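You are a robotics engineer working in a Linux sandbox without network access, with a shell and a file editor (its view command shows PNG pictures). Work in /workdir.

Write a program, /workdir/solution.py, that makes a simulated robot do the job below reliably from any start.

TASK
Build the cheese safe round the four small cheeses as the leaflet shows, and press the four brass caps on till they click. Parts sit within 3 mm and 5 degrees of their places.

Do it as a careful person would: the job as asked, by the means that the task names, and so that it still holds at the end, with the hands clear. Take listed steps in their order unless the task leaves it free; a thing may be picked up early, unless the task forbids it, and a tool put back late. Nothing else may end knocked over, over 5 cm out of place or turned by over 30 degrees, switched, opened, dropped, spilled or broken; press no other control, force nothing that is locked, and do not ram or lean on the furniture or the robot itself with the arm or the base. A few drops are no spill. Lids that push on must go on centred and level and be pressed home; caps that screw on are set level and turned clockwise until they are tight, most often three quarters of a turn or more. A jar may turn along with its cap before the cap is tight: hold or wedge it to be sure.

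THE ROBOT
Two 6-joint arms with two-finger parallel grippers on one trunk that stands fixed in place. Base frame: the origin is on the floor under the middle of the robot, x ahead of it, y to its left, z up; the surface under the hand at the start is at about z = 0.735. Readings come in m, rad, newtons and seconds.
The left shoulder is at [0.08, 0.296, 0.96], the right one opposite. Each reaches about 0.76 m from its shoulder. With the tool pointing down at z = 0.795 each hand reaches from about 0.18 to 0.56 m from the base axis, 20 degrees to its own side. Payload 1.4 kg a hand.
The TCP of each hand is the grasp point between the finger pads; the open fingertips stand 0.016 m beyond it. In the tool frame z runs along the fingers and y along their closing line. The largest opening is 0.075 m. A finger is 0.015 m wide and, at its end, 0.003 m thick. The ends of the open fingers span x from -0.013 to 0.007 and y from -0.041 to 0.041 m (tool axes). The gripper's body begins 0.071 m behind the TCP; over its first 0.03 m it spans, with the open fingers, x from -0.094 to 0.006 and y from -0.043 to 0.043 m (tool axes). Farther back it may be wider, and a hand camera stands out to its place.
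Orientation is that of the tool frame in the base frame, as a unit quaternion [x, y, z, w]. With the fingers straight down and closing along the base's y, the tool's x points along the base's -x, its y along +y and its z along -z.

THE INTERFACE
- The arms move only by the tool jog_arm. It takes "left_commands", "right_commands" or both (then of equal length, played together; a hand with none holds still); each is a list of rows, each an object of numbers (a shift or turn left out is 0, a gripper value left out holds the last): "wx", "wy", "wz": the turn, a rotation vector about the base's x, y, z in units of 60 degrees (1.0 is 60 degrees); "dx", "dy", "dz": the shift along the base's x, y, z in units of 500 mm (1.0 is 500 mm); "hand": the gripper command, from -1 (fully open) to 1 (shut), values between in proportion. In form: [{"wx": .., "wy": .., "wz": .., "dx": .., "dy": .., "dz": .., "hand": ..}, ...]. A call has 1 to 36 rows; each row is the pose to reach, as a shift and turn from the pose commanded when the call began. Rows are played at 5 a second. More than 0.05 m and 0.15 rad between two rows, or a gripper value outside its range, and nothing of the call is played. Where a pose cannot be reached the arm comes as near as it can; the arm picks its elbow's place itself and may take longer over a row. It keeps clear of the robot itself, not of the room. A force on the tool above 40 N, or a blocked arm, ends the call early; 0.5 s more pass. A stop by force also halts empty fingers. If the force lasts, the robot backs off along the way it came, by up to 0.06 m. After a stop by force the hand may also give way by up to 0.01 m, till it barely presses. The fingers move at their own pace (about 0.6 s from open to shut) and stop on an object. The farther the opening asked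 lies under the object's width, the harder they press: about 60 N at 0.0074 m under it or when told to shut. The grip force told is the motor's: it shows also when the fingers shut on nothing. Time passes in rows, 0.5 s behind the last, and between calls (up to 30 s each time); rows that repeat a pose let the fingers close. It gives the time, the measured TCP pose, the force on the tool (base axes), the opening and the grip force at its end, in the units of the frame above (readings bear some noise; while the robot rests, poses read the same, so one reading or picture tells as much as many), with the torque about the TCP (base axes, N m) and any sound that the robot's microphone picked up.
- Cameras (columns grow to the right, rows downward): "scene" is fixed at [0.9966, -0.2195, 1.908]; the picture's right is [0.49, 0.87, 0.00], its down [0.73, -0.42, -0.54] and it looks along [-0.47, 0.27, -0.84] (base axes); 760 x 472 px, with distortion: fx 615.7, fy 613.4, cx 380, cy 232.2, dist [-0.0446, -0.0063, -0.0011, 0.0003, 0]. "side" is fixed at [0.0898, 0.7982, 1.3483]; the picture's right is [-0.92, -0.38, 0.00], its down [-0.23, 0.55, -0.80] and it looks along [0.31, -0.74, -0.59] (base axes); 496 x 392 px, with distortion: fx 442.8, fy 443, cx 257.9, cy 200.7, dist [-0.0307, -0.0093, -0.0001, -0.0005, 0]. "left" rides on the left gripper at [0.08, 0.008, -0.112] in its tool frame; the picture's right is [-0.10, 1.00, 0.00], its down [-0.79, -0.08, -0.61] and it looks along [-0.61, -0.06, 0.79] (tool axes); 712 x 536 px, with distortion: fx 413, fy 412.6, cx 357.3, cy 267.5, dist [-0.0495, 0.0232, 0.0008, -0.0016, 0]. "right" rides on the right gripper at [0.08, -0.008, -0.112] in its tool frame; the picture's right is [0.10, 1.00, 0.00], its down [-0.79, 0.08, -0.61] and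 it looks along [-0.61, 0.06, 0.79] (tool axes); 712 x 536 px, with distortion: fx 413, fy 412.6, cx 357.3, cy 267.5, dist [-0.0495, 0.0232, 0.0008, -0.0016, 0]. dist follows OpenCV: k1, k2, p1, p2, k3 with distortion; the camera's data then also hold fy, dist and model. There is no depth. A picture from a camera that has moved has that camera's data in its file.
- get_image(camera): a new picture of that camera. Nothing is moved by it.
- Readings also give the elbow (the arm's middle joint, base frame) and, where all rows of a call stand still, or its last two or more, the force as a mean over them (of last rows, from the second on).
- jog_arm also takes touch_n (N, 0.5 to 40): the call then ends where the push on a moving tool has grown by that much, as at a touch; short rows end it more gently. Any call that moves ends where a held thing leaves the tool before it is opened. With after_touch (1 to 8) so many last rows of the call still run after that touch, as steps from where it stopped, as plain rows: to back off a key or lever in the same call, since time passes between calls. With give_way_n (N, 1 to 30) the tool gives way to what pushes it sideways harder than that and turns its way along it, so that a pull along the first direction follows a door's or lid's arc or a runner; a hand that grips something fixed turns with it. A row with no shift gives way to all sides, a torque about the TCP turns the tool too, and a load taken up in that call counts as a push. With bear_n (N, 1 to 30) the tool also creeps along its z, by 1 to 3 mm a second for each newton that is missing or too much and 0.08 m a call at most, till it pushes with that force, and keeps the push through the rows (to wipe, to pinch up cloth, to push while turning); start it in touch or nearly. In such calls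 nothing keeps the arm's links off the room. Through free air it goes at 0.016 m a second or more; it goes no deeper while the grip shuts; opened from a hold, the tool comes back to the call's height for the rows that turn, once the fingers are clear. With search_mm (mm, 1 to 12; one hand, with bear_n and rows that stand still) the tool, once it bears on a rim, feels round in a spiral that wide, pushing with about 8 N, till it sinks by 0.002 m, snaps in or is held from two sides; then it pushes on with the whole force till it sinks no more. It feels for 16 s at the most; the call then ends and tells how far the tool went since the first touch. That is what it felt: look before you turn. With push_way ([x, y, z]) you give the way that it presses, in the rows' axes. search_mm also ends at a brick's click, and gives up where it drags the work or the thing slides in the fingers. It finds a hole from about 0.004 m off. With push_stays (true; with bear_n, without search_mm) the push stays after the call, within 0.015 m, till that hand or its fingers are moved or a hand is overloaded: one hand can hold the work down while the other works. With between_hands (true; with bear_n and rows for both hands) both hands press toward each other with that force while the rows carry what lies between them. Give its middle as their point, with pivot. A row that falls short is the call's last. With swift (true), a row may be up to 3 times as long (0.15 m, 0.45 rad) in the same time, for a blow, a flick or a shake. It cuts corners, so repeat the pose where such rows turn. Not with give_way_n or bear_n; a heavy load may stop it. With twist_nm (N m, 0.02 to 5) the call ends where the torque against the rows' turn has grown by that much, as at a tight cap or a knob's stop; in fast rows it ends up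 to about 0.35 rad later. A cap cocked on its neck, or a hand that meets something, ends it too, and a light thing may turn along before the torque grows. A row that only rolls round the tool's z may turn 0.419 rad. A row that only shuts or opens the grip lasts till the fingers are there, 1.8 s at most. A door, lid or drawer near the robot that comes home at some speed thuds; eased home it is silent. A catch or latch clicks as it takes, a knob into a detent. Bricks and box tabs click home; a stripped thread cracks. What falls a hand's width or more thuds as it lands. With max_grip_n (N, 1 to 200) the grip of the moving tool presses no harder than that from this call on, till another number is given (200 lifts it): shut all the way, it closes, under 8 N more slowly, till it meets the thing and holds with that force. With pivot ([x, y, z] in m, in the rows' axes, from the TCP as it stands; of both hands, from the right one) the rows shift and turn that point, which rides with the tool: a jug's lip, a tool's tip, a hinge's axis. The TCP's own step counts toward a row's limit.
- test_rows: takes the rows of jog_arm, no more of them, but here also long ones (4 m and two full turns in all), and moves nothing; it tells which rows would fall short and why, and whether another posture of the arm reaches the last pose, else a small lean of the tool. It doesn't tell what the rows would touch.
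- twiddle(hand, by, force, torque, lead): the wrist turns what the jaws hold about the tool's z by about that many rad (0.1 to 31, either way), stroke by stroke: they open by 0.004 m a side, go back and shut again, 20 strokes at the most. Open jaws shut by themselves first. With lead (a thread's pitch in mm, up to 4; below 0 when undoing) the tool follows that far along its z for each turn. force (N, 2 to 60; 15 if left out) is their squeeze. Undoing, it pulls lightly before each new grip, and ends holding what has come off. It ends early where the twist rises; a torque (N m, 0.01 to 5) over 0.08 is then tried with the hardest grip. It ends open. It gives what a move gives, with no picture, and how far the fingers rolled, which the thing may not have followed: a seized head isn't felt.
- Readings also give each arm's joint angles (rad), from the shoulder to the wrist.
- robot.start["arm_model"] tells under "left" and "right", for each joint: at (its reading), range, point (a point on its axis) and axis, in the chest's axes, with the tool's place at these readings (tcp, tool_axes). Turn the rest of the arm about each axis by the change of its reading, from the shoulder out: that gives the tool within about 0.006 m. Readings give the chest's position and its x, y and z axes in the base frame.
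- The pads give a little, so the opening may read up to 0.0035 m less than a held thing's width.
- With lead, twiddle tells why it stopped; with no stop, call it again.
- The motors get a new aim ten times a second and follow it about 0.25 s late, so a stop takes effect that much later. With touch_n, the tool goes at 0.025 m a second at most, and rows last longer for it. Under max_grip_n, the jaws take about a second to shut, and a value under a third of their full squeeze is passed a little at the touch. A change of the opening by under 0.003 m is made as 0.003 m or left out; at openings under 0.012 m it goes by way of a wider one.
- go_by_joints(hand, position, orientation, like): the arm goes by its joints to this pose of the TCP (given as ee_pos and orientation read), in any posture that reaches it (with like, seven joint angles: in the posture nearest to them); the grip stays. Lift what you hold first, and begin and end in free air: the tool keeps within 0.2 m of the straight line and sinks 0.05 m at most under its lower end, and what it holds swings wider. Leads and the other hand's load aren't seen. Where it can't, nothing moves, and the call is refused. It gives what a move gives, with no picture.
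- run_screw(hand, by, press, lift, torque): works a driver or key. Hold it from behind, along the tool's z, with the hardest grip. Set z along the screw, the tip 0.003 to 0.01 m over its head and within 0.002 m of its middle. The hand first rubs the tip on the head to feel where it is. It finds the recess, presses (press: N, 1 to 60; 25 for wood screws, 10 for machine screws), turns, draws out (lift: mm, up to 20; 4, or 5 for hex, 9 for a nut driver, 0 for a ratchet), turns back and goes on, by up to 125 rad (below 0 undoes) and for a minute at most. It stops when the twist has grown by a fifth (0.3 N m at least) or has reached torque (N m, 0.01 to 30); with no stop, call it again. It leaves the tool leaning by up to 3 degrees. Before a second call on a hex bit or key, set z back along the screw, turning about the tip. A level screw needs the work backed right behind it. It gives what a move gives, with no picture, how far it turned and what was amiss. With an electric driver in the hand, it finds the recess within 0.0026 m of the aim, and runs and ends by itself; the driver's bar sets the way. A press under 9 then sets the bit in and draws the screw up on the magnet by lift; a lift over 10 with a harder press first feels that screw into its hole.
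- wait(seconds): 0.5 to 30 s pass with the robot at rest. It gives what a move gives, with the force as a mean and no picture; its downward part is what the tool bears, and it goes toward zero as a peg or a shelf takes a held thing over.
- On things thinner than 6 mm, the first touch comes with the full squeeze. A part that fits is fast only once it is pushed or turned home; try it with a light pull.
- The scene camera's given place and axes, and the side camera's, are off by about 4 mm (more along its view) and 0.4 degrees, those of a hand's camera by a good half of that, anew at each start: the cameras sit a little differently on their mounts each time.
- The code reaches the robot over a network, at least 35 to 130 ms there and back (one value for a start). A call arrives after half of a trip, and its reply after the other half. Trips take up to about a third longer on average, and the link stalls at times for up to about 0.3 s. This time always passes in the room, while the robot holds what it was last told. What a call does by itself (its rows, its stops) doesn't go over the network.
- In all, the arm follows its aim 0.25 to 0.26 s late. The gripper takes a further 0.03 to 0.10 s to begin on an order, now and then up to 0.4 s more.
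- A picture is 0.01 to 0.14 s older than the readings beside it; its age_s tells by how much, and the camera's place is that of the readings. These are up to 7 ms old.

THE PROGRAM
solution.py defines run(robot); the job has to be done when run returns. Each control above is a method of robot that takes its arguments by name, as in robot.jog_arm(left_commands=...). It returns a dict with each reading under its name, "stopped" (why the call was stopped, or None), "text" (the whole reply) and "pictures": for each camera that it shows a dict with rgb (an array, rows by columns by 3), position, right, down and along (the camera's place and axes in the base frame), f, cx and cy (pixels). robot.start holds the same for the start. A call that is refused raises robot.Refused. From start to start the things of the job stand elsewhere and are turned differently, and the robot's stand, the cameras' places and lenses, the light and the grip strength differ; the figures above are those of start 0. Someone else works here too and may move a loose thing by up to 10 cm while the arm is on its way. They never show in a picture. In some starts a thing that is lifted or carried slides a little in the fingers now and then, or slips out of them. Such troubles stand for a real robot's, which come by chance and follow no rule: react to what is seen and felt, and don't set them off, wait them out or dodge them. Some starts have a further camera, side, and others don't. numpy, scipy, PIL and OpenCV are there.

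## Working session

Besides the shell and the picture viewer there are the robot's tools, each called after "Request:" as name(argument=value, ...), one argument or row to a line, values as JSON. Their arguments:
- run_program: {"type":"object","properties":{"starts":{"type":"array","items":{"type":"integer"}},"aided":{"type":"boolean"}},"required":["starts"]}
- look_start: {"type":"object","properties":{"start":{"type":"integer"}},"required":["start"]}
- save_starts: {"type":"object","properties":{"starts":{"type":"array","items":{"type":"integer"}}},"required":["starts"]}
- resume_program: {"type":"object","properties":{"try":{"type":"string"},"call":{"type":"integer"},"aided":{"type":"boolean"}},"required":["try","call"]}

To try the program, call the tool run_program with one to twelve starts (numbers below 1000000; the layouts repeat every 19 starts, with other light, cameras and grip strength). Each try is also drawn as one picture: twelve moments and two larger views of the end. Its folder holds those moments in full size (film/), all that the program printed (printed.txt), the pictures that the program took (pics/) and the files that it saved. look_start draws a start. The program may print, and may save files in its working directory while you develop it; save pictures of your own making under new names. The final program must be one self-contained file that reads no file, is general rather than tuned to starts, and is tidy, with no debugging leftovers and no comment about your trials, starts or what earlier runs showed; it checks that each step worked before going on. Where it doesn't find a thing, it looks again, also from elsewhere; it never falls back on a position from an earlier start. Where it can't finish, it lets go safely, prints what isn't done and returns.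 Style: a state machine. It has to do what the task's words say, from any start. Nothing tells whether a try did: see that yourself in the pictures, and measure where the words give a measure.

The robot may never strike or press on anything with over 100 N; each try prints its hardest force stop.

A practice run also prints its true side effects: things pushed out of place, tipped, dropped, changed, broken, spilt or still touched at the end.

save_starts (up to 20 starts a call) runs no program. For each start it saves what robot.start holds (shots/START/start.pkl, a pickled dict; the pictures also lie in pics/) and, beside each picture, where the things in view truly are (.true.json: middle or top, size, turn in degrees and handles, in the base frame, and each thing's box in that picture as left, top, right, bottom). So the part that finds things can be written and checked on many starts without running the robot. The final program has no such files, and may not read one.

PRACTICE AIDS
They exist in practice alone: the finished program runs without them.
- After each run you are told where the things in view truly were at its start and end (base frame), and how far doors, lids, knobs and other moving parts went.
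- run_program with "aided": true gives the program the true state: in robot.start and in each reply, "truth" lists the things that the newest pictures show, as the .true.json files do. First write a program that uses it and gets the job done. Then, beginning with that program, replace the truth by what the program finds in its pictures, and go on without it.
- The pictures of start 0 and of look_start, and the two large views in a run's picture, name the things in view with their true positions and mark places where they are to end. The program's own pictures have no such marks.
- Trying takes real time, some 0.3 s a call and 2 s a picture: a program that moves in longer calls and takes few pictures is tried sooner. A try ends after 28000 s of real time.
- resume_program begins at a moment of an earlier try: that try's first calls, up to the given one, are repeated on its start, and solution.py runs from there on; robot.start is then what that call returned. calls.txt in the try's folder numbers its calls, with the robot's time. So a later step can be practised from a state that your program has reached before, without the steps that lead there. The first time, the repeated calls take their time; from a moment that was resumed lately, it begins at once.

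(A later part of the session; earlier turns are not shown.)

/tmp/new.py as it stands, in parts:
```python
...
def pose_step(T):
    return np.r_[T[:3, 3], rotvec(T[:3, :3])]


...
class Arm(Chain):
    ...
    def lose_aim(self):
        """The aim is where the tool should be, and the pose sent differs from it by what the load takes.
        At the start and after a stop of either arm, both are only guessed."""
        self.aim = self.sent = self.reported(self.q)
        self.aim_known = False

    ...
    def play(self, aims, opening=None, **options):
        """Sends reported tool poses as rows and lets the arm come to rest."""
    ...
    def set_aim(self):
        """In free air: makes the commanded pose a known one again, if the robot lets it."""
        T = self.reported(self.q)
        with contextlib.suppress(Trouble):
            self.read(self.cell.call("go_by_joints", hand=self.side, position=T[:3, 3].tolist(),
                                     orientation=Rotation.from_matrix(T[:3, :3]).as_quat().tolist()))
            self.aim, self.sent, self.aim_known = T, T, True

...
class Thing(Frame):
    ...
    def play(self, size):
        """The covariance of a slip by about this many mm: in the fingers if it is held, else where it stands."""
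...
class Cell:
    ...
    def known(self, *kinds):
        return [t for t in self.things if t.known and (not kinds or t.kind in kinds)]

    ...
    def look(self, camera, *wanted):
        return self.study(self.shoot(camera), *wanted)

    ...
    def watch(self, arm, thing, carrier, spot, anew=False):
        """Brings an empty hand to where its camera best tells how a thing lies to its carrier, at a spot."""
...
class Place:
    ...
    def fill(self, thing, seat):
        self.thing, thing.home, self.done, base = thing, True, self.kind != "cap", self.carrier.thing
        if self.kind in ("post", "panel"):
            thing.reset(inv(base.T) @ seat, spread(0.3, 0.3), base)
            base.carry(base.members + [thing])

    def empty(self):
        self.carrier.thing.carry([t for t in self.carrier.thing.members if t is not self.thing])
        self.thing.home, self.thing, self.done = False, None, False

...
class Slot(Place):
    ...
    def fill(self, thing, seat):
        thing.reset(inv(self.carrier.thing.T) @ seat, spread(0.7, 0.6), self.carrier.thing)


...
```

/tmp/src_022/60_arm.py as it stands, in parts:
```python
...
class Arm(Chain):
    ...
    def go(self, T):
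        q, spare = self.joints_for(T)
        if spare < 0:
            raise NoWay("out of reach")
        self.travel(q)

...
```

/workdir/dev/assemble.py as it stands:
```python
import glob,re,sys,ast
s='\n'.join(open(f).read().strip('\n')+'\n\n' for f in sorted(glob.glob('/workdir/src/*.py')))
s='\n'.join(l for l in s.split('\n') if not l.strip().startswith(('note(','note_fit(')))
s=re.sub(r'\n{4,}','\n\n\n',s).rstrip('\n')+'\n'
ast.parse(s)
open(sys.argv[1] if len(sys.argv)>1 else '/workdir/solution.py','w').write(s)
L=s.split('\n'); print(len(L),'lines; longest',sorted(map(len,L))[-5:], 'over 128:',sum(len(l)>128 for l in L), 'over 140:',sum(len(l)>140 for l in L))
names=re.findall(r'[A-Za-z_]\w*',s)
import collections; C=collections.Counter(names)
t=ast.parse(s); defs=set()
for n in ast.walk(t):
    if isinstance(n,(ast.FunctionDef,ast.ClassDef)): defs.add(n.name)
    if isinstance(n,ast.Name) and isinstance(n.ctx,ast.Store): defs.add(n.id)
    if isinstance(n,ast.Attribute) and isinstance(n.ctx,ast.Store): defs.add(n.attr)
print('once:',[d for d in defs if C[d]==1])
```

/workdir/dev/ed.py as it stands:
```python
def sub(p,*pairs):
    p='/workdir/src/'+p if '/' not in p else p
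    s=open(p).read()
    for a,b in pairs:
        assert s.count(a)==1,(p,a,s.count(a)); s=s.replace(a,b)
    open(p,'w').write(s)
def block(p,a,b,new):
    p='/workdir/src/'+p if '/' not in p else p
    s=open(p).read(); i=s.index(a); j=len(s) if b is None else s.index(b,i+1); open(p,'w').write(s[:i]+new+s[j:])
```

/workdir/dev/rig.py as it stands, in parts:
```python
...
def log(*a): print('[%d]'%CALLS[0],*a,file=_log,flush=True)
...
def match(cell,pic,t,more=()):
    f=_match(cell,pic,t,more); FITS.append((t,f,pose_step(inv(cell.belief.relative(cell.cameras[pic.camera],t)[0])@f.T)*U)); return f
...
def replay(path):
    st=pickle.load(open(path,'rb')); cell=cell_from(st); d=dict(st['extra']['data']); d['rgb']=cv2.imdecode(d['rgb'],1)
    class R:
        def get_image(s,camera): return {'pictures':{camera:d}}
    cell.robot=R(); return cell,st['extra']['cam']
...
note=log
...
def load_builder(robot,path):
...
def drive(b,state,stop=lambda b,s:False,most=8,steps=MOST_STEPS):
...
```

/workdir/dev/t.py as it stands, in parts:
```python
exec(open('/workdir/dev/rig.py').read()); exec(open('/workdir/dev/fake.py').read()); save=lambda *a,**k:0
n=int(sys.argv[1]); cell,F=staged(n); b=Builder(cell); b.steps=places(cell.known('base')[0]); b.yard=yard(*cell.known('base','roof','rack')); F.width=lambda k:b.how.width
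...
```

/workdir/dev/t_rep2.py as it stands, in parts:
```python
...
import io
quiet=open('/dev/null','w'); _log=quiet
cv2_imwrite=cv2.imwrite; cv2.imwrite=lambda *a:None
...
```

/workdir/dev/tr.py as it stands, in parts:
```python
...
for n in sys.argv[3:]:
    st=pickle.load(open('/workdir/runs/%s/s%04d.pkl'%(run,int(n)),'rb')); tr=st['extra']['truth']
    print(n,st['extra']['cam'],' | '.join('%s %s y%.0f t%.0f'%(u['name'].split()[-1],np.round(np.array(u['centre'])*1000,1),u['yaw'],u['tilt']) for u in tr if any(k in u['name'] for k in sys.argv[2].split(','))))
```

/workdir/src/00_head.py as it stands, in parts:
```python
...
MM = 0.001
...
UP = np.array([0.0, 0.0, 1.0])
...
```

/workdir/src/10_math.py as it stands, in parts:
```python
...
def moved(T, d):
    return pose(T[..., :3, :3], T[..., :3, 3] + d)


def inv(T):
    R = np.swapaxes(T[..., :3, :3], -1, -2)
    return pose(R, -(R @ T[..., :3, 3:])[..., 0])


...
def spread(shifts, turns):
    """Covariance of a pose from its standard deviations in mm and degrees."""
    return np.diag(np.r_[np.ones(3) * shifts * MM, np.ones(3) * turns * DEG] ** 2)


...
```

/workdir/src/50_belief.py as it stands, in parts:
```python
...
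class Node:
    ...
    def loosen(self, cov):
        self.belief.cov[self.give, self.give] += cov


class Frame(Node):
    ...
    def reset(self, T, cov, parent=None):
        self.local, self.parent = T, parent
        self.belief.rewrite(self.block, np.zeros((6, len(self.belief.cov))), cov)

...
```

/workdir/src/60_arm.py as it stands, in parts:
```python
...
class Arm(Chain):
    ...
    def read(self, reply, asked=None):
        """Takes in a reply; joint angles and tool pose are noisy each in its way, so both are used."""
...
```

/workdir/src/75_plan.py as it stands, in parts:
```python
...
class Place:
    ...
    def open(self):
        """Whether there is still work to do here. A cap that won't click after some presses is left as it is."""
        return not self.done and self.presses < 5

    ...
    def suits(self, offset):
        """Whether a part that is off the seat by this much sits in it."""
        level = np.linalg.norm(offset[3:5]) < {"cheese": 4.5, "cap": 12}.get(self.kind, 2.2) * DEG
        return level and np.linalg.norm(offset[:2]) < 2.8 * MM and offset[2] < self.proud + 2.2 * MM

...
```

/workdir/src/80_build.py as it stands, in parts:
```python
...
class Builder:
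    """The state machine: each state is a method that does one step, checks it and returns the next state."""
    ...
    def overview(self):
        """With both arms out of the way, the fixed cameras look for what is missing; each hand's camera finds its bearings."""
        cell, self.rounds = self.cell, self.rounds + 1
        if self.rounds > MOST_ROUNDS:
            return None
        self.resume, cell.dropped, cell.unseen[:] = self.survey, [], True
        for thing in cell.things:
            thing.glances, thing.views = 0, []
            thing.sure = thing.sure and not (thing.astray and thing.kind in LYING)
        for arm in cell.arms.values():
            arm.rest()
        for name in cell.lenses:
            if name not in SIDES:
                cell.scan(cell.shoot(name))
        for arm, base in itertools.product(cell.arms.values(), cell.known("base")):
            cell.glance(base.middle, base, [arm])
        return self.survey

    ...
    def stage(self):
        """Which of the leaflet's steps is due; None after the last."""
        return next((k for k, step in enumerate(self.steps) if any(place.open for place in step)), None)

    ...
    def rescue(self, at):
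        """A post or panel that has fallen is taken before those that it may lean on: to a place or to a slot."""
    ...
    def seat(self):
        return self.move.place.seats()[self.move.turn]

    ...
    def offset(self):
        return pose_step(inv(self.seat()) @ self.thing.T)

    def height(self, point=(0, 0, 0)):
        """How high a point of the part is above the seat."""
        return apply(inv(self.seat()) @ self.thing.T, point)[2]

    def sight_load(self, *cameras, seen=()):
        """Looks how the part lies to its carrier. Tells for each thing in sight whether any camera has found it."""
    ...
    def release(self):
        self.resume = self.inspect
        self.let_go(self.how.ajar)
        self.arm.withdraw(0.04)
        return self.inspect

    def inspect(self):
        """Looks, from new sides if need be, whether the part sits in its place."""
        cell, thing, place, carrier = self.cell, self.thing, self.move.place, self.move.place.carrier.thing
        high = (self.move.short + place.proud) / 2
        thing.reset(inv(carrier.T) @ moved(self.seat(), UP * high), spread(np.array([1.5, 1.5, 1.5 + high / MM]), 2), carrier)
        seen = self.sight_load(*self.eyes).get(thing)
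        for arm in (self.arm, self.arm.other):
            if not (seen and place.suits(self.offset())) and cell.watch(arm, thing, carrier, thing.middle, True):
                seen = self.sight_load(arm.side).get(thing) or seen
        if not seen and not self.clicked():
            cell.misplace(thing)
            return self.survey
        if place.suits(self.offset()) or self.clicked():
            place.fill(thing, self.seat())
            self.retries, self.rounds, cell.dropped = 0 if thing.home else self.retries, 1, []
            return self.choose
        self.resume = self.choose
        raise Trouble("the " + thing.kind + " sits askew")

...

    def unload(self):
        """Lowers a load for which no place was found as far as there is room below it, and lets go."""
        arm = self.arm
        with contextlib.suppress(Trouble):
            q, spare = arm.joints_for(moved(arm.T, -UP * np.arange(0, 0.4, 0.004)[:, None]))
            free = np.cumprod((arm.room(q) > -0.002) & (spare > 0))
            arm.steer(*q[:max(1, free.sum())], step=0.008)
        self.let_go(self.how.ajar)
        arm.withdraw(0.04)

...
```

```bash
cd /workdir && python3 - <<'E'
exec(open('dev/ed.py').read())
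sub('80_build.py',('''        high = (self.move.short + place.proud) / 2
''','''        high = max(self.move.short + place.proud, min(self.height(), place.slack) - 0.004) / 2      # it may have stuck up there
'''))
E
cat > dev/t_stuck.py <<'E'
exec(open('/workdir/dev/rig.py').read())
import re
_log=open('/dev/null','w'); cv2.imwrite=lambda *a:None; save=lambda *a,**k:None
class Rb: start=None; Refused=Exception
for f in sorted(glob.glob('runs/04[9]*/log.txt')+glob.glob('runs/05[0-4]*/log.txt')+glob.glob('runs/065*/log.txt')):
    d=f.split('/')[1]; kind=None; L=open(f).read().split('\n')
    for i,l in enumerate(L):
        m=re.search(r'\] move (\w+)',l)
        if m: kind=m[1]
        m=re.match(r'\[(\d+)\] == inspect',l)
        if not(m and kind=='panel'): continue
        n=int(m[1])
        try:
            B=[x for x in range(n,n-3,-1) if os.path.exists('runs/%s/b%04d.pkl'%(d,x))]
            b,st=load_builder(Rb(),'%s/b%04d.pkl'%(d,B[0]))
            if st.__name__!='inspect' or isinstance(b.move.place,Slot): continue
            pics={}
            for k in (1,2):
                if os.path.exists('runs/%s/s%04d.pkl'%(d,n+k)):
                    c,cam=replay('runs/%s/s%04d.pkl'%(d,n+k)); pics[cam]=c.robot.get_image(cam)
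        except Exception as e: print(d,n,'skip',repr(e)[:60]); continue
        h=b.height(); out=[]
        for hh in (0,max(h,.013)):
            b,st=load_builder(Rb(),'%s/b%04d.pkl'%(d,B[0])); cell=b.cell
            class R2:
                Refused=KeyError
                def get_image(s,camera): return pics[camera]
            cell.robot=R2(); thing,place=b.thing,b.move.place; carrier=place.carrier.thing
            high=max(b.move.short,min(hh,place.slack)-.004)/2
            thing.reset(inv(carrier.T)@moved(b.seat(),UP*high),spread(np.array([1.5,1.5,1.5+high/MM]),2),carrier)
            try: seen=b.sight_load(*[e for e in b.eyes if e in pics]).get(thing)
            except Exception as e: out.append(repr(e)[:50]); continue
            out.append('%s %s z%.1f'%(seen,bool(place.suits(b.offset())),b.height()*1e3))
        print(d,n,'short %.0f held %.1f'%(b.move.short*1e3,h*1e3),out,flush=True)
E
OMP_NUM_THREADS=1 timeout 560 python3 dev/t_stuck.py 2>&1 | tail -90
```

```text
049_start114 318 short 0 held 1.1 ['True True z-0.5', 'True True z-0.6']
049_start114 366 short 0 held 0.5 ['True True z-0.2', 'True True z-0.2']
049_start114 411 short 0 held 0.4 ['True True z-0.2', 'True True z-0.1']
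049_start114 451 short 0 held 0.1 ['True True z0.1', 'True True z0.1']
049_start115 332 short 0 held 0.0 ['True True z-0.4', 'True True z-0.3']
049_start115 373 short 0 held 1.7 ['True True z-0.8', 'True True z-0.8']
049_start115 416 short 0 held 0.2 ['True True z-0.2', 'True True z-0.1']
049_start115 456 short 0 held 0.0 ['True True z-0.3', 'True True z-0.3']
049_start118 367 short 16 held 18.8 ['True True z1.6', 'True True z1.6']
049_start118 415 short 0 held -0.1 ['True True z-0.1', 'True True z-0.1']
049_start118 457 short 0 held -0.0 ['True True z-0.6', 'True True z-0.6']
049_start118 510 short 0 held 0.3 ['True True z-0.4', 'True True z-0.4']
049_start119 320 short 0 held 1.7 ['True True z-1.6', 'True True z0.2']
049_start119 368 short 0 held 0.3 ['True True z-0.7', 'True True z-0.8']
049_start119 412 short 0 held 0.8 ['True True z-0.2', 'True True z-0.2']
049_start119 454 short 0 held 1.4 ['True True z-0.5', 'True True z-0.4']
049_start120 326 short 0 held 0.2 ['True True z0.7', 'True True z-1.5']
049_start120 371 short 0 held 0.4 ['True True z-0.7', 'True True z-0.7']
049_start120 417 short 0 held 1.1 ['True True z0.5', 'True True z0.5']
049_start120 452 short 0 held 0.0 ['True True z-0.2', 'True True z-0.2']
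049_start125 361 short 16 held 17.9 ['True True z0.6', 'True True z0.6']
049_start125 400 short 0 held 1.1 ['True True z0.2', 'True True z0.1']
049_start125 439 short 0 held 0.5 ['True True z0.0', 'True True z0.0']
049_start125 476 short 0 held 1.0 ['True True z0.2', 'True True z0.2']
049_start127 337 short 24 held 31.1 ['True True z0.7', 'True True z0.7']
049_start127 395 short 8 held 10.4 ['True True z0.2', 'True True z0.2']
049_start127 440 short 0 held 1.4 ['True True z-1.0', 'True True z-1.0']
049_start127 529 short 0 held 0.3 ['True True z-0.9', 'True True z-0.9']
049_start129 328 short 16 held 19.8 ['True True z-1.3', 'True True z-1.3']
049_start129 384 short 0 held 11.5 ['True False z10.6', 'True False z12.1']
049_start129 434 short 0 held 12.0 ['True False z8.8', 'True False z11.9']
049_start129 477 short 0 held 0.2 ['True True z-0.3', 'True True z-0.3']
049_start129 523 short 0 held 0.5 ['True True z-0.1', 'True True z-0.1']
049_start129 584 short 0 held 0.4 ['True True z-0.1', 'True True z-0.1']
049_start130 345 short 0 held -0.0 ['True True z-0.3', 'True True z-0.4']
049_start130 384 short 0 held -0.0 ['True True z-0.5', 'True True z-0.5']
049_start130 421 short 0 held 0.3 ['True True z-0.3', 'True True z-0.3']
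049_start130 463 short 0 held 1.0 ['True True z-0.1', 'True True z-0.1']
050_start135 348 short 0 held 1.1 ['True True z0.5', 'True True z0.7']
050_start135 393 short 0 held -0.3 ['True True z-0.5', 'True True z-0.4']
050_start135 445 short 0 held -0.1 ['True True z-0.1', 'True True z-0.1']
050_start135 502 short 0 held 0.4 ['True True z-0.2', 'True True z-0.2']
050_start136 363 short 24 held 25.4 ['True True z-0.3', 'True True z-0.3']
050_start136 418 short 0 held 1.0 ['True True z-0.7', 'True True z-0.6']
050_start136 462 short 0 held 0.3 ['True True z-0.3', 'True True z-0.3']
050_start136 504 short 0 held -0.3 ['True True z-0.1', 'True True z-0.1']
050_start140 339 short 0 held 1.5 ['True True z0.1', 'True True z0.9']
050_start140 382 short 0 held 1.2 ['True True z-0.2', 'True True z-0.2']
050_start140 425 short 0 held -0.0 ['True True z-0.4', 'True True z-0.4']
050_start140 463 short 0 held 0.6 ['True True z-0.1', 'True True z-0.1']
050_start141 348 short 32 held 33.9 ['True True z-0.0', 'True True z-0.0']
050_start141 386 short 0 held 0.2 ['True True z-0.4', 'True True z-0.4']
050_start141 421 short 0 held 13.3 ['True False z12.9', 'True False z13.3']
050_start141 468 short 0 held 0.6 ['True True z-0.1', 'True True z-0.2']
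050_start141 541 short 0 held 0.4 ['True True z-0.0', 'True True z-0.0']
050_start142 355 short 8 held 11.3 ['True True z-0.6', 'True True z-0.6']
050_start142 398 short 0 held 0.3 ['True True z-0.1', 'True True z-0.1']
050_start142 457 short 0 held -0.6 ['True True z-0.9', 'True True z-0.9']
050_start142 494 short 0 held 1.0 ['True True z0.2', 'True True z0.2']
050_start143 328 short 0 held 1.0 ['True True z-0.3', 'True True z-0.3']
050_start143 370 short 0 held 0.2 ['True True z-0.9', 'True True z-0.9']
050_start143 409 short 0 held 0.3 ['True True z-0.5', 'True True z-0.5']
050_start143 450 short 0 held -0.4 ['True True z0.1', 'True True z0.1']
050_start145 330 short 0 held -0.1 ['True True z-0.1', 'True True z-0.1']
050_start145 376 short 0 held 0.2 ['True True z-0.2', 'True True z-0.3']
050_start145 421 short 0 held 1.1 ['True True z-0.1', 'True True z-0.1']
050_start145 458 short 0 held 0.1 ['True True z-0.2', 'True True z-0.0']
050_start147 328 short 0 held 0.4 ['True True z0.3', 'True True z0.3']
050_start147 373 short 0 held 0.1 ['True True z0.1', 'True True z0.1']
050_start147 419 short 0 held -0.1 ['True True z0.0', 'True True z0.0']
050_start147 463 short 0 held 0.1 ['True True z-0.2', 'True True z-0.2']
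050_start150 352 short 0 held 2.1 ['True True z-0.1', 'True True z-0.0']
050_start150 394 short 0 held 0.2 ['True True z-0.5', 'True True z-0.5']
050_start150 440 short 0 held -0.1 ['True True z-0.1', 'True True z-0.1']
050_start150 478 short 0 held -0.2 ['True True z-0.3', 'True True z-0.3']
054_start918273 420 short 16 held 16.6 ['True True z-0.1', 'True True z-0.1']
054_start918273 479 short 0 held 16.6 ['True False z7.7', 'True False z13.5']
054_start918273 524 short 0 held 12.0 ['True False z8.1', 'True False z12.7']
054_start918273 573 short 0 held 0.7 ['True True z-0.1', 'True True z-0.1']
054_start918273 622 short 0 held 1.0 ['True True z-0.2', 'True True z-0.2']
054_start918273 664 short 0 held 0.3 ['True True z-0.3', 'True True z-0.3']
065_start6843 345 short 16 held 19.5 ['True True z1.4', 'True True z1.4']
065_start6843 388 short 0 held -0.0 ['True True z-0.4', 'True True z-0.4']
065_start6843 432 short 0 held -0.4 ['True True z-0.5', 'True True z-0.5']
065_start6843 469 short 0 held -0.2 ['True True z-0.1', 'True True z-0.1']
```

```bash
cd /workdir && cp dev/src_063/*.py src/ && python3 - <<'E'
exec(open('dev/ed.py').read())
sub('80_build.py',
('''        """Looks, from new sides if need be, whether the part sits in its place."""
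''','''        """Looks, from new sides if need be, whether the part sits in its place or has stuck where it was let go."""
'''),
('''        high = (self.move.short + place.proud) / 2
''','''        high = max(self.move.short + place.proud, min(self.height(), place.slack) - 0.004) / 2
'''),
('''            return None
        self.move = move = self.rescue(at)''','''            return None
        if self.fumbles > 3 and self.steps[at][0].kind in ("panel", "roof"):
            return self.review
        self.move = move = self.rescue(at)'''),
('''    def unload(self):
''','''    def review(self):
        """A panel that is jammed above its seat spreads the posts, which keeps later parts out. It has to be set anew."""
        cell, base, self.fumbles = self.cell, self.cell.known("base")[0], 0
        for place in (place for place in sum(self.steps, []) if place.kind == "panel" and place.thing):
            thing, seat = place.thing, place.thing.local
            place.empty()
            thing.reset(moved(seat, UP * 0.006), spread(np.array([1.5, 1.5, 8]), 2), base)
            for arm in cell.arms.values():
                if cell.watch(arm, thing, base, thing.middle, True):
                    cell.look(arm.side, thing, base)
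            note("review", seat[:3, 3], pose_step(inv(seat) @ thing.local) * U)
            if (thing.local - seat)[2, 3] < 0.008:
                place.fill(thing, base.T @ seat)
        return self.choose

    def unload(self):
'''))
E
sed -n 1,75p src/50_belief.py
cat > dev/x_jam.py <<'E'
exec(open('/workdir/dev/rig.py').read())
FALSE_PASS=False
def run(robot):
    b,state=load_builder(robot,'065_start6843/b0467.pkl'); cell=b.cell; Builder.finish=lambda s:None
    for a in cell.arms.values(): a.read(robot.start); a.lose_aim()
    def walls(tag):
        S={}
        for cam in ('scene','left','right'):
            for u in cell.robot.get_image(camera=cam)['truth']:
                if 'post' in u['name'] or 'panel' in u['name']: S[tuple(u['centre'])]=(u['name'][-5:],np.round(np.array(u['centre'])*1e3,1).tolist(),u['tilt'])
        log('WALLS',tag,sorted(S.values())); print(tag,[(n,c[2],t) for n,c,t in sorted(S.values())])
    log('by joints',b.offset()*U); b.thing.loosen(b.thing.play(2)); b.sight_load(*b.eyes); print('held height',round(b.height()*1e3,1))
    b.release(); walls('released')
    for a in cell.arms.values(): a.set_aim()
    if FALSE_PASS: b.move.place.fill(b.thing,b.seat())
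    drive(b,b.choose if FALSE_PASS else b.inspect,lambda b,s: b.stage()==5,most=9)
    walls('end')
E
cp dev/x_jam.py solution.py; python3 dev/assemble.py /tmp/new.py; diff /tmp/new.py dev/final_063.py
```

```text
# ---------------------------------------------------------------- where things are, and how surely

class Belief:
    """One Kalman filter over the arms' errors, the cameras' errors and the poses of all things."""

    def __init__(self):
        self.cov, self.nodes = np.zeros((0, 0)), []

    def add(self, node, cov):
        node.block = slice(len(self.cov), len(self.cov) + len(cov))
        self.cov = np.pad(self.cov, (0, len(cov)))
        self.cov[node.block, node.block] = cov
        self.nodes.append(node)

    def relative(self, origin, node):
        """A node's pose in the axes of another (None for the room's), and how that varies with the state."""
        T, J = node.locate()
        if origin is None:
            return T, J
        A, K = origin.locate()
        T = inv(A) @ T
        return T, J - adjoint(inv(T)) @ K

    def doubt(self, origin, node, slips=()):
        """The covariance of a relative pose; larger by some (node, covariance) slips, if these are supposed."""
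        J = self.relative(origin, node)[1]
        return J @ self.cov @ J.T + sum(J[:, other.give] @ cov @ J[:, other.give].T for other, cov in slips)

    def learn(self, origin, node, information, evidence):
        """Takes in a measurement of a node's pose, given as a change from what relative() tells."""
        T, J = self.relative(origin, node)
        shared = self.cov @ J.T
        prior = J @ shared
        mix = np.linalg.inv(np.eye(6) + information @ prior)
        wanted = T @ step_pose(prior @ mix @ evidence)
        self.correct(shared @ mix @ evidence)
        rest = pose_step(inv(self.relative(origin, node)[0]) @ wanted)
        self.correct(shared @ mix @ information @ rest)
        self.cov -= shared @ mix @ information @ shared.T
        self.cov = (self.cov + self.cov.T) / 2

    def correct(self, change):
        for node in self.nodes:
            node.correct(change[node.block])

    def rewrite(self, block, J, noise):
        """Replaces some states by J times the old state, plus noise."""
        rows = J @ self.cov
        own = rows @ J.T + noise
        self.cov[block], self.cov[:, block] = rows, rows.T
        self.cov[block, block] = own


class Node:
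    """A part of the filter's state. Its last six entries are those that may give way at any time."""

    @property
    def give(self):
        return slice(self.block.stop - 6, self.block.stop)

    def loosen(self, cov):
        self.belief.cov[self.give, self.give] += cov


class Frame(Node):
    """A pose that rides on a parent, or stands in the room."""

    def __init__(self, belief, T, cov, parent=None):
        self.belief, self.local, self.parent = belief, T, parent
        belief.add(self, cov)

    @property
    def T(self):
2737 lines; longest [128, 128, 128, 128, 128] over 128: 0 over 140: 0
once: []
2305,2306d2304
<         if self.fumbles > 3 and self.steps[at][0].kind in ("panel", "roof"):
<             return self.review
2618c2616
<         """Looks, from new sides if need be, whether the part sits in its place or has stuck where it was let go."""
---
>         """Looks, from new sides if need be, whether the part sits in its place."""
2620c2618
<         high = max(self.move.short + place.proud, min(self.height(), place.slack) - 0.004) / 2
---
>         high = (self.move.short + place.proud) / 2
2697,2710d2694
< 
<     def review(self):
<         """A panel that is jammed above its seat spreads the posts, which keeps later parts out. It has to be set anew."""
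<         cell, base, self.fumbles = self.cell, self.cell.known("base")[0], 0
<         for place in (place for place in sum(self.steps, []) if place.kind == "panel" and place.thing):
<             thing, seat = place.thing, place.thing.local
<             place.empty()
<             thing.reset(moved(seat, UP * 0.006), spread(np.array([1.5, 1.5, 8]), 2), base)
<             for arm in cell.arms.values():
<                 if cell.watch(arm, thing, base, thing.middle, True):
<                     cell.look(arm.side, thing, base)
<             if (thing.local - seat)[2, 3] < 0.008:
<                 place.fill(thing, base.T @ seat)
<         return self.choose
```

Request:
resume_program(
  try="064_start6843",
  call=466,
  aided=true,
)

```text
start 6843: the program ran to its end; ended at 1087 s after 107 calls; force stops 0; side effects: none; picture: runs/067_start6843/film.png
truly, at the start (base frame, m): marble base middle [0.482, 0.047, 0.749], turned -90.0 degrees; grooved post middle [0.613, 0.35, 0.815], turned -93.0 degrees; grooved post middle [0.611, 0.298, 0.815], turned -93.0 degrees; grooved post middle [0.608, 0.246, 0.815], turned -93.0 degrees; grooved post middle [0.606, 0.194, 0.815], turned -93.0 degrees; slatted rack middle [0.571, -0.136, 0.759], turned -90.0 degrees; small round cheese middle [0.353, 0.105, 0.756], turned -151.0 degrees; small round cheese middle [0.44, 0.175, 0.748], turned -174.0 degrees; small round cheese middle [0.305, 0.174, 0.756], turned 83.0 degrees; small round cheese middle [0.33, -0.058, 0.756], turned 120.0 degrees; mesh panel middle [0.333, 0.287, 0.794], turned -90.0 degrees; mesh panel middle [0.383, 0.287, 0.794], turned -90.0 degrees; mesh panel middle [0.433, 0.287, 0.794], turned -90.0 degrees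; mesh panel middle [0.483, 0.287, 0.794], turned -90.0 degrees; green roof middle [0.408, -0.308, 0.759], turned 89.0 degrees; brass acorn cap middle [0.36, -0.129, 0.744], turned 23.0 degrees
truly, at the end (base frame, m): marble base middle [0.482, 0.047, 0.749], turned -90.0 degrees; grooved post middle [0.552, 0.117, 0.821], turned -180.0 degrees; grooved post middle [0.412, 0.117, 0.821], turned -91.0 degrees; grooved post middle [0.412, -0.023, 0.821], turned -90.0 degrees; grooved post middle [0.552, -0.023, 0.821], turned -90.0 degrees; slatted rack middle [0.482, 0.047, 0.781], turned -91.0 degrees; small round cheese middle [0.453, 0.076, 0.78], turned 177.0 degrees; small round cheese middle [0.451, 0.017, 0.78], turned 139.0 degrees; small round cheese middle [0.512, 0.075, 0.78], turned -82.0 degrees; small round cheese middle [0.511, 0.016, 0.78], turned 134.0 degrees; mesh panel middle [0.552, 0.047, 0.817], turned -90.0 degrees; mesh panel middle [0.412, 0.046, 0.817], turned 90.0 degrees; mesh panel middle [0.481, 0.116, 0.817], turned 0.0 degrees; mesh panel middle [0.481, -0.023, 0.817], turned -180.0 degrees; green roof middle [0.482, 0.047, 0.897], turned 90.0 degrees; brass acorn cap middle [0.36, -0.129, 0.744], turned 23.0 degrees
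held height 12.4
released [(' post', 822.0, 5), (' post', 822.0, 4), (' post', 822.0, 4), (' post', 822.0, 5), ('panel', 818.0, 4), ('panel', 830.0, 0), ('panel', 817.0, 0), ('panel', 818.0, 4)]
T 483 the panel sits askew
T 510 the panel rests on a post
end [(' post', 821.0, 0), (' post', 821.0, 0), (' post', 821.0, 0), (' post', 821.0, 0), ('panel', 817.0, 0), ('panel', 817.0, 0), ('panel', 817.0, 0), ('panel', 817.0, 0)]
```

```bash
cd /workdir && cp dev/final_063.py solution.py; d=$(ls runs | tail -1); echo $d; grep -vE "miss|nod|doubt" runs/$d/log.txt | cut -c1-170 | head -70
```

```text
067_start6843
[467] by joints [ 1.74  0.54 12.28  0.1   0.1  -0.16]
[468] look right 0.6s !base0 n779 s0.47 x0 d-0.5,0.4,-0.0 r0.1 | !base0 n796 s0.51 x3 d-0.8,0.1,1.9 r0.4 | !base0 n796 s0.55 x1 d-1.0,0.1,2.3 r0.5 | panel2 n77 s0.96 x0 d
[468]    offset [ 2.94  0.26 11.95 -0.02 -0.27 -0.15] ERR 0.7 -0.7 -0.5 yaw -0.2 tilt 0.3/0.0
[469] look left 0.6s !base0 n357 s0.35 x1 d0.4,0.3,-0.0 r0.1 | !base0 n376 s0.44 x9 d6.0,0.1,-0.0 r1.1 | !base0 n369 s0.50 x4 d5.6,0.1,-0.0 r1.2 | panel2 n22 s0.85 x0 d0.
[469]    offset [ 3.29  0.32 12.36 -0.08 -0.31  0.03] ERR 1.0 -0.6 -0.1 yaw 0.0 tilt 0.3/0.0
[474] WALLS released [(' post', [406.0, 117.0, 822.0], 5), (' post', [408.0, -23.0, 822.0], 4), (' post', [556.0, -23.0, 822.0], 4), (' post', [557.0, 117.0, 822.0], 5), 
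[476] == inspect
[477] look right 0.5s !base0 n780 s0.51 x2 d-0.3,0.7,0.4 r0.1 | !base0 n805 s0.53 x2 d-0.6,0.5,2.1 r0.4 | !base0 n817 s0.53 x1 d-0.7,0.4,2.6 r0.5 | panel2 n89 s0.95 x3 d2
[477]    offset [ 1.52 -0.85 11.16  0.2   0.04 -0.52] ERR -0.4 -2.0 -1.3 yaw -0.5 tilt 0.2/0.0
[478] look left 0.6s !base0 n359 s0.53 x3 d1.3,1.1,-0.0 r0.2 | !base0 n404 s0.50 x14 d10.1,1.0,-0.4 r1.2 | !base0 n413 s0.52 x3 d10.7,1.0,-0.5 r1.1 | panel2 n40 s0.76 x0 
[478]    offset [ 1.52 -0.64 11.27  0.17 -0.02 -0.47] ERR -0.5 -1.8 -1.2 yaw -0.5 tilt 0.2/0.0
[480] look left 0.5s !base0 n290 s0.33 x1 d1.0,-0.1,-0.2 r0.1 | !base0 n342 s0.43 x9 d8.8,-2.4,4.9 r1.5 | !base0 n367 s0.36 x6 d-4.7,-7.1,12.3 r1.6 | panel2 n105 s0.97 x4
[480]    offset [ 1.72 -0.19 11.32  0.21 -0.08 -0.31] ERR -0.4 -1.4 -1.2 yaw -0.3 tilt 0.2/0.0
[483] look right 0.5s !base0 n556 s0.47 x1 d0.2,-0.7,-0.3 r0.1 | !base0 n561 s0.45 x2 d0.1,-0.6,-1.1 r0.3 | !base0 n600 s0.49 x6 d0.7,-2.4,5.3 r2.0 | panel2 n96 s0.99 x0 
[483]    offset [ 1.77 -0.14 11.28  0.2  -0.09 -0.33] ERR -0.3 -1.3 -1.2 yaw -0.3 tilt 0.2/0.0
[483] TROUBLE the panel sits askew
[483] == recover
[483] == choose
[483] move panel left 0.6 [0.47 0.12 0.77] Place tilt 30 30 [0.48 0.12 0.76] [  0.   0. 107.] 0.0
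[483] == reach
[488] look left 0.5s !base0 n350 s0.55 x2 d1.2,0.9,0.1 r0.2 | !base0 n373 s0.67 x15 d9.4,0.6,-0.5 r1.0 | !base0 n373 s0.62 x3 d9.6,0.6,-0.6 r0.9 | panel2 n34 s0.72 x0 d0.
[488] reach True True 0.0 0.0
[488] == grasp
[490] look left 0.5s !base0 n348 s0.46 x3 d1.0,1.0,-0.2 r0.2 | !base0 n349 s0.47 x0 d0.9,0.9,-0.2 r0.2 | !base0 n381 s0.55 x3 d10.1,0.5,-0.8 r1.4 | panel2 n37 s0.71 x0 d-
[494] look left 0.4s base0 n225 s0.94 x1 d-1.1,-0.1,-0.3 r0.1 | panel2 n36 s0.61 x0 d0.5,0.2,0.3 r0.4 | panel2 n36 s0.80 x1 d0.2,0.8,0.6 r0.7 | panel2 n35 s0.73 x1 d0.8,1
[494] in hand [-2.13  0.41 -0.81  0.47 -0.28 -0.25]
[494] == reconsider
[494] reconsider Place [0.48 0.12 0.76] 0 0.0
[494] == carry
[496] look left 0.2s base0 n224 s0.93 x1 d0.5,0.6,0.3 r0.1 | panel2 n37 s0.74 x2 d0.2,-0.0,-0.2 r0.3
[496]    offset [ -2.06   0.14 146.94   0.43   1.05  -0.01] ERR -1.1 -0.3 -0.6 yaw -0.0 tilt 1.1/1.0
[499] look right 0.2s base0 n553 s0.87 x3 d-0.3,-0.1,0.2 r0.1 | panel2 n77 s0.95 x1 d0.7,-0.6,0.5 r0.2
[499]    offset [ -0.25  -1.01 146.65   0.11   0.27   0.06] ERR 0.0 -1.1 0.1 yaw 0.1 tilt 0.3/0.0
[500] look left 0.1s base0 n232 s0.92 x5 d0.3,1.1,-0.3 r0.1 | panel2 n37 s0.63 x0 d0.0,0.0,0.0 r0.0
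[500]    offset [ -0.13  -0.54 146.81  -0.02   0.3    0.06] ERR 0.2 -0.5 0.3 yaw 0.1 tilt 0.3/0.0
[500] == slot_in
[503] look right 0.2s base0 n546 s0.84 x1 d0.1,0.0,0.1 r0.0 | panel2 n106 s0.92 x3 d-0.8,-1.1,-0.1 r0.2
[503]    offset [ -3.11  -0.2  121.17   0.28   5.67  -0.03] ERR -0.7 -1.5 0.4 yaw -0.0 tilt 5.7/6.0
[504] look left 0.1s base0 n238 s0.91 x5 d0.6,0.8,-0.1 r0.1 | panel2 n38 s0.69 x0 d0.0,-0.0,0.0 r0.0
[504]    offset [ -2.93   0.25 121.26   0.22   5.69  -0.08] ERR -0.5 -1.0 0.5 yaw -0.1 tilt 5.7/6.0
[507] look right 0.2s base0 n534 s0.81 x2 d0.1,0.1,0.0 r0.0 | panel2 n95 s0.90 x1 d-0.6,-0.5,0.1 r0.1
[507]    offset [  0.59   0.29 108.84   0.02   5.6    0.17] ERR -0.1 -0.7 0.1 yaw 0.2 tilt 5.6/6.0
[508] look left 0.1s base0 n267 s0.87 x7 d0.6,0.1,0.2 r0.2 | panel2 n38 s0.67 x0 d0.0,-0.0,0.0 r0.0
[508]    offset [  0.79   0.46 108.78  -0.05   5.6    0.04] ERR 0.1 -0.5 0.0 yaw 0.0 tilt 5.6/6.0
[510] jiggle 110.53657320523226 [-0.4   0.03  1.92]
[510] TROUBLE the panel rests on a post
[510] == recover
[512] == reconsider
[512] reconsider Place [0.48 0.12 0.76] 0 0.0
[512] == carry
[514] look left 0.4s base0 n210 s0.92 x1 d-0.2,0.8,-0.3 r0.1 | panel2 n37 s0.62 x0 d1.3,0.4,0.4 r0.4 | panel2 n37 s0.62 x0 d1.3,0.4,0.4 r0.4 | panel2 n38 s0.65 x0 d1.7,0.
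[514]    offset [ -0.63   2.16 148.73   0.35   0.68  -0.15] ERR 1.0 -0.2 0.2 yaw -0.1 tilt 0.8/1.0
[517] look right 0.2s base0 n824 s0.90 x0 d-0.1,0.3,-0.0 r0.0 | panel2 n109 s0.96 x1 d-1.3,-0.2,-0.6 r0.2
[517]    offset [ -1.95   1.19 147.22   0.17   0.71  -0.07] ERR -0.3 -1.0 -0.3 yaw -0.1 tilt 0.7/1.0
[518] look left 0.1s base0 n213 s0.90 x1 d0.1,0.3,0.0 r0.0 | panel2 n37 s0.69 x0 d0.0,0.0,0.1 r0.0
[518]    offset [ -1.91   1.35 147.31   0.15   0.76  -0.09] ERR -0.2 -0.8 -0.2 yaw -0.1 tilt 0.8/1.0
[518] == slot_in
[524] look right 0.2s base0 n800 s0.88 x3 d0.2,0.0,0.0 r0.0 | panel2 n111 s0.98 x2 d-0.5,0.1,-0.3 r0.1
[524]    offset [  0.47  -0.26 119.31   0.11  -4.51   0.21] ERR -0.8 -0.4 -0.4 yaw 0.2 tilt 4.5/5.0
[525] look left 0.2s base0 n287 s0.87 x6 d0.8,0.0,0.2 r0.2 | panel2 n37 s0.60 x0 d0.0,0.0,0.0 r0.0 | panel2 n37 s0.60 x0 d0.0,0.0,0.0 r0.0
[525]    offset [  0.66  -0.16 119.22   0.09  -4.49   0.11] ERR -0.6 -0.2 -0.4 yaw 0.1 tilt 4.5/5.0
[529] look right 0.4s base0 n785 s0.78 x2 d0.1,0.0,-0.0 r0.0 | base0 n779 s0.87 x0 d0.7,-0.2,0.6 r0.1 | base0 n778 s0.87 x0 d0.8,-0.1,0.6 r0.1 | panel2 n110 s1.00 x1 d-0.
[529]    offset [ -3.04   0.16 112.75   0.26  -4.09   0.01] ERR -0.9 -1.1 0.1 yaw -0.0 tilt 4.1/4.0
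[530] look left 0.1s base0 n284 s0.83 x3 d0.5,0.0,0.1 r0.1 | panel2 n37 s0.65 x0 d0.0,0.0,0.0 r0.0
[530]    offset [ -2.89   0.22 112.69   0.25  -4.09  -0.06] ERR -0.8 -1.0 0.0 yaw -0.1 tilt 4.1/4.0
[532] level [-0.18  0.37 90.45  0.03  0.07  0.05] [ 1.01 -0.65  0.7 ]
[533] == press_home
[534] press [ 2.06  0.28 -0.66 -0.1  -0.1   0.11] [ 0.22 -0.05  2.56]
[536] look right 0.3s base0 n739 s0.73 x2 d0.1,0.0,-0.1 r0.0 | base0 n731 s0.91 x0 d0.8,-0.5,0.6 r0.1 | panel2 n70 s0.98 x0 d0.0,0.2,-0.5 r0.3
[536]    offset [-0.02  0.12  0.29  0.02 -0.06  0.06] ERR -0.1 -0.9 -0.2 yaw 0.1 tilt 0.1/0.0
```

```bash
cd /workdir && sed 's/^FALSE_PASS=False/FALSE_PASS=True/' dev/x_jam.py > solution.py; sed -n 75,110p src/50_belief.py
```

```text
    def T(self):
        return self.local if self.parent is None else self.parent.T @ self.local

    def locate(self):
        T, J = (np.eye(4), np.zeros((6, len(self.belief.cov)))) if self.parent is None else self.parent.locate()
        J = adjoint(inv(self.local)) @ J
        J[:, self.block] += np.eye(6)
        return T @ self.local, J

    def correct(self, change):
        self.local = self.local @ step_pose(change)

    def reset(self, T, cov, parent=None):
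        self.local, self.parent = T, parent
        self.belief.rewrite(self.block, np.zeros((6, len(self.belief.cov))), cov)

    def hand_to(self, parent):
        """From now on it rides on another parent."""
        self.local, J = self.belief.relative(parent, self)
        self.parent = parent
        self.belief.rewrite(self.block, J, 0)


# ---------------------------------------------------------------- an arm's chain
# Joints: swing, shoulder, elbow, wrist pitch, wrist yaw and roll, all zero with the arm straight up.

UPPER_ARM, FOREARM, WRIST, BEND = 0.264, 0.25225, 0.074, 0.2402
WRIST_TO_TCP = shift(0.044, 0, 0.16635)
JOINT_AXES = (2, 1, 1, 1, 0, 2)
LOWEST = np.array([-2.5, -1.5359, 0.0349, -1.5359, -1.5359, -2.0595])
HIGHEST = np.array([2.5, 2.0595, 3.0543, 1.5359, 1.5359, 2.0595])
WEIGHTS = ((1, 0.13, 1.2), (2, 0.12, 1.0), (3, 0.04, 0.45), (4, 0.03, 0.4), (5, 0.08, 0.6))   # link, reach, kg


class Chain(Node):
    """An arm's links: as its motors report them, and as they truly lie, which is learnt from pictures."""
```

Request:
resume_program(
  try="064_start6843",
  call=466,
  aided=true,
)

```text
start 6843: the program ran to its end; ended at 1323 s after 213 calls; force stops 0; side effects: none; picture: runs/068_start6843/film.png
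truly, at the start (base frame, m): marble base middle [0.482, 0.047, 0.749], turned -90.0 degrees; grooved post middle [0.613, 0.35, 0.815], turned -93.0 degrees; grooved post middle [0.611, 0.298, 0.815], turned -93.0 degrees; grooved post middle [0.608, 0.246, 0.815], turned -93.0 degrees; grooved post middle [0.606, 0.194, 0.815], turned -93.0 degrees; slatted rack middle [0.571, -0.136, 0.759], turned -90.0 degrees; small round cheese middle [0.353, 0.105, 0.756], turned -151.0 degrees; small round cheese middle [0.44, 0.175, 0.748], turned -174.0 degrees; small round cheese middle [0.305, 0.174, 0.756], turned 83.0 degrees; small round cheese middle [0.33, -0.058, 0.756], turned 120.0 degrees; mesh panel middle [0.333, 0.287, 0.794], turned -90.0 degrees; mesh panel middle [0.383, 0.287, 0.794], turned -90.0 degrees; mesh panel middle [0.433, 0.287, 0.794], turned -90.0 degrees; mesh panel middle [0.483, 0.287, 0.794], turned -90.0 degrees; green roof middle [0.408, -0.308, 0.759], turned 89.0 degrees; brass acorn cap middle [0.36, -0.129, 0.744], turned 23.0 degrees
truly, at the end (base frame, m): marble base middle [0.482, 0.047, 0.749], turned -90.0 degrees; grooved post middle [0.552, 0.117, 0.821], turned -180.0 degrees; grooved post middle [0.412, 0.117, 0.821], turned -90.0 degrees; grooved post middle [0.412, -0.023, 0.821], turned -90.0 degrees; grooved post middle [0.552, -0.023, 0.821], turned -90.0 degrees; slatted rack middle [0.482, 0.047, 0.781], turned -91.0 degrees; small round cheese middle [0.453, 0.076, 0.78], turned 177.0 degrees; small round cheese middle [0.451, 0.017, 0.78], turned 139.0 degrees; small round cheese middle [0.511, 0.016, 0.78], turned 134.0 degrees; mesh panel middle [0.552, 0.047, 0.817], turned -90.0 degrees; mesh panel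 middle [0.412, 0.046, 0.817], turned 90.0 degrees; mesh panel middle [0.481, -0.023, 0.817], turned -180.0 degrees; green roof middle [0.481, 0.047, 0.897], turned 90.0 degrees; brass acorn cap middle [0.36, -0.129, 0.744], turned 23.0 degrees; brass acorn cap middle [0.465, -0.173, 0.744], turned -180.0 degrees; brass acorn cap middle [0.386, -0.157, 0.744], turned 110.0 degrees
held height 12.4
released [(' post', 822.0, 5), (' post', 822.0, 4), (' post', 822.0, 4), (' post', 822.0, 5), ('panel', 818.0, 4), ('panel', 830.0, 0), ('panel', 817.0, 0), ('panel', 818.0, 4)]
T 508 the roof did not go down
T 531 the roof did not go down
T 554 the roof did not go down
T 576 the roof did not go down
end [(' post', 821.0, 0), (' post', 821.0, 0), (' post', 821.0, 0), (' post', 821.0, 0), ('panel', 817.0, 0), ('panel', 817.0, 0), ('panel', 817.0, 0)]
```

```bash
cd /workdir && cp dev/final_063.py solution.py; d=$(ls runs | tail -1); echo $d; grep -E "review|TROUBLE|move |reconsider [A-Z]" runs/$d/log.txt | cut -c1-170 | head -70
```

```text
068_start6843
[476] move roof right 0.5 [ 0.4  -0.31  0.74] Place tilt 30 30 [0.48 0.05 0.87] [ 0.  0. 41.] 0.0
[486] reconsider Place [0.48 0.05 0.87] 0 0.0
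[508] TROUBLE the roof did not go down
[509] reconsider Place [0.48 0.05 0.87] 0 0.0
[531] TROUBLE the roof did not go down
[533] reconsider Place [0.48 0.05 0.87] 0 0.0
[554] TROUBLE the roof did not go down
[556] reconsider Place [0.48 0.05 0.87] 0 0.0
[576] TROUBLE the roof did not go down
[578] reconsider Station [ 0.44 -0.36  0.73] 488 0.001
[587] == review
[591] review [0.07 0.   0.03] [ 1.58 -2.47 -1.08  2.76 -0.5  -0.33]
[596] review [0.   0.07 0.03] [ 1.64  0.23 13.36  2.87  2.74 -0.7 ]
[601] review [-0.07  0.    0.03] [ 0.23 -0.38 -1.34  3.31 -0.33  0.41]
[604] review [-0.   -0.07  0.03] [ 1.73 -0.37  0.4   0.05  0.06  0.6 ]
[604] move panel left 0.8 [0.48 0.12 0.78] Place tilt 23 20 [0.48 0.12 0.76] [  0.   0. 107.] 0.0
[615] reconsider Place [0.48 0.12 0.76] 0 0.0
[644] move roof right 0.5 [ 0.45 -0.36  0.74] Place tilt 30 30 [0.48 0.05 0.87] [ 0.  0. 41.] 0.0
[655] reconsider Place [0.48 0.05 0.87] 1 0.0
```

```bash
cd /workdir && ls && ls dev | head -100 && ls src
```

```text
dev
pics
runs
shots
solution.py
src
start0
v
__pycache__
armfit.py
assemble.py
base.py
basefits.pkl
batch.py
calib.py
calib_016.pkl
capfeat.py
capfit.py
caps.py
cells
chain.py
chl.py
chs.py
clock27.txt
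det.py
droptest.py
ed.py
edges.py
ends.py
err.py
fake.py
fall.py
fallv.py
feas.py
feas.sh
final_051.py
final_063.py
finger.pkl
fingerfit.py
fit0.py
flip.py
four.py
geom.py
kin_check.py
lg.sh
lib0.py
load.py
mid.py
ortho.py
partfit.py
pics.py
plot.py
ps.py
rescue.py
rig.py
sheet.py
show.py
sm.sh
src_051
src_063
t.py
t2.py
t3.py
t4.py
t5.py
t_astray.py
t_flip.py
t_flip2.py
t_flip3.py
t_flip4.py
t_flip5.py
t_flip6.py
t_pool.py
t_rep.py
t_rep2.py
t_rep3.py
t_ring.py
t_roof.py
t_roof2.py
t_roof3.py
t_roof4.py
t_seq.py
t_smooth.py
t_str.py
t_str2.py
t_stuck.py
tab.py
tmpmodels.py
tp.py
tr.py
truth.py
why.py
x_aim.py
x_drop.py
x_drop2.py
x_jam.py
x_wall.py
zoom.py
00_head.py
10_math.py
20_solids.py
25_parts.py
26_hand.py
30_camera.py
40_fit.py
45_seek.py
50_belief.py
60_arm.py
70_cell.py
75_plan.py
80_build.py
```

```bash
cd /workdir && python3 dev/assemble.py && cp solution.py dev/final_069.py && rm -rf dev/src_069 && cp -r src dev/src_069 && diff dev/final_063.py solution.py; wc -l solution.py; python3 -c "import ast;ast.parse(open('solution.py').read())"; grep -n "open(\|pickle\|truth\|imwrite\|np.save" solution.py | head
```

```text
2737 lines; longest [128, 128, 128, 128, 128] over 128: 0 over 140: 0
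once: []
2304a2305,2306
>         if self.fumbles > 3 and self.steps[at][0].kind in ("panel", "roof"):
>             return self.review
2616c2618
<         """Looks, from new sides if need be, whether the part sits in its place."""
---
>         """Looks, from new sides if need be, whether the part sits in its place or has stuck where it was let go."""
2618c2620
<         high = (self.move.short + place.proud) / 2
---
>         high = max(self.move.short + place.proud, min(self.height(), place.slack) - 0.004) / 2
2694a2697,2710
> 
>     def review(self):
>         """A panel that is jammed above its seat spreads the posts, which keeps later parts out. It has to be set anew."""
>         cell, base, self.fumbles = self.cell, self.cell.known("base")[0], 0
>         for place in (place for place in sum(self.steps, []) if place.kind == "panel" and place.thing):
>             thing, seat = place.thing, place.thing.local
>             place.empty()
>             thing.reset(moved(seat, UP * 0.006), spread(np.array([1.5, 1.5, 8]), 2), base)
>             for arm in cell.arms.values():
>                 if cell.watch(arm, thing, base, thing.middle, True):
>                     cell.look(arm.side, thing, base)
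>             if (thing.local - seat)[2, 3] < 0.008:
>                 place.fill(thing, base.T @ seat)
>         return self.choose
2736 solution.py
1915:    def open(self):
```

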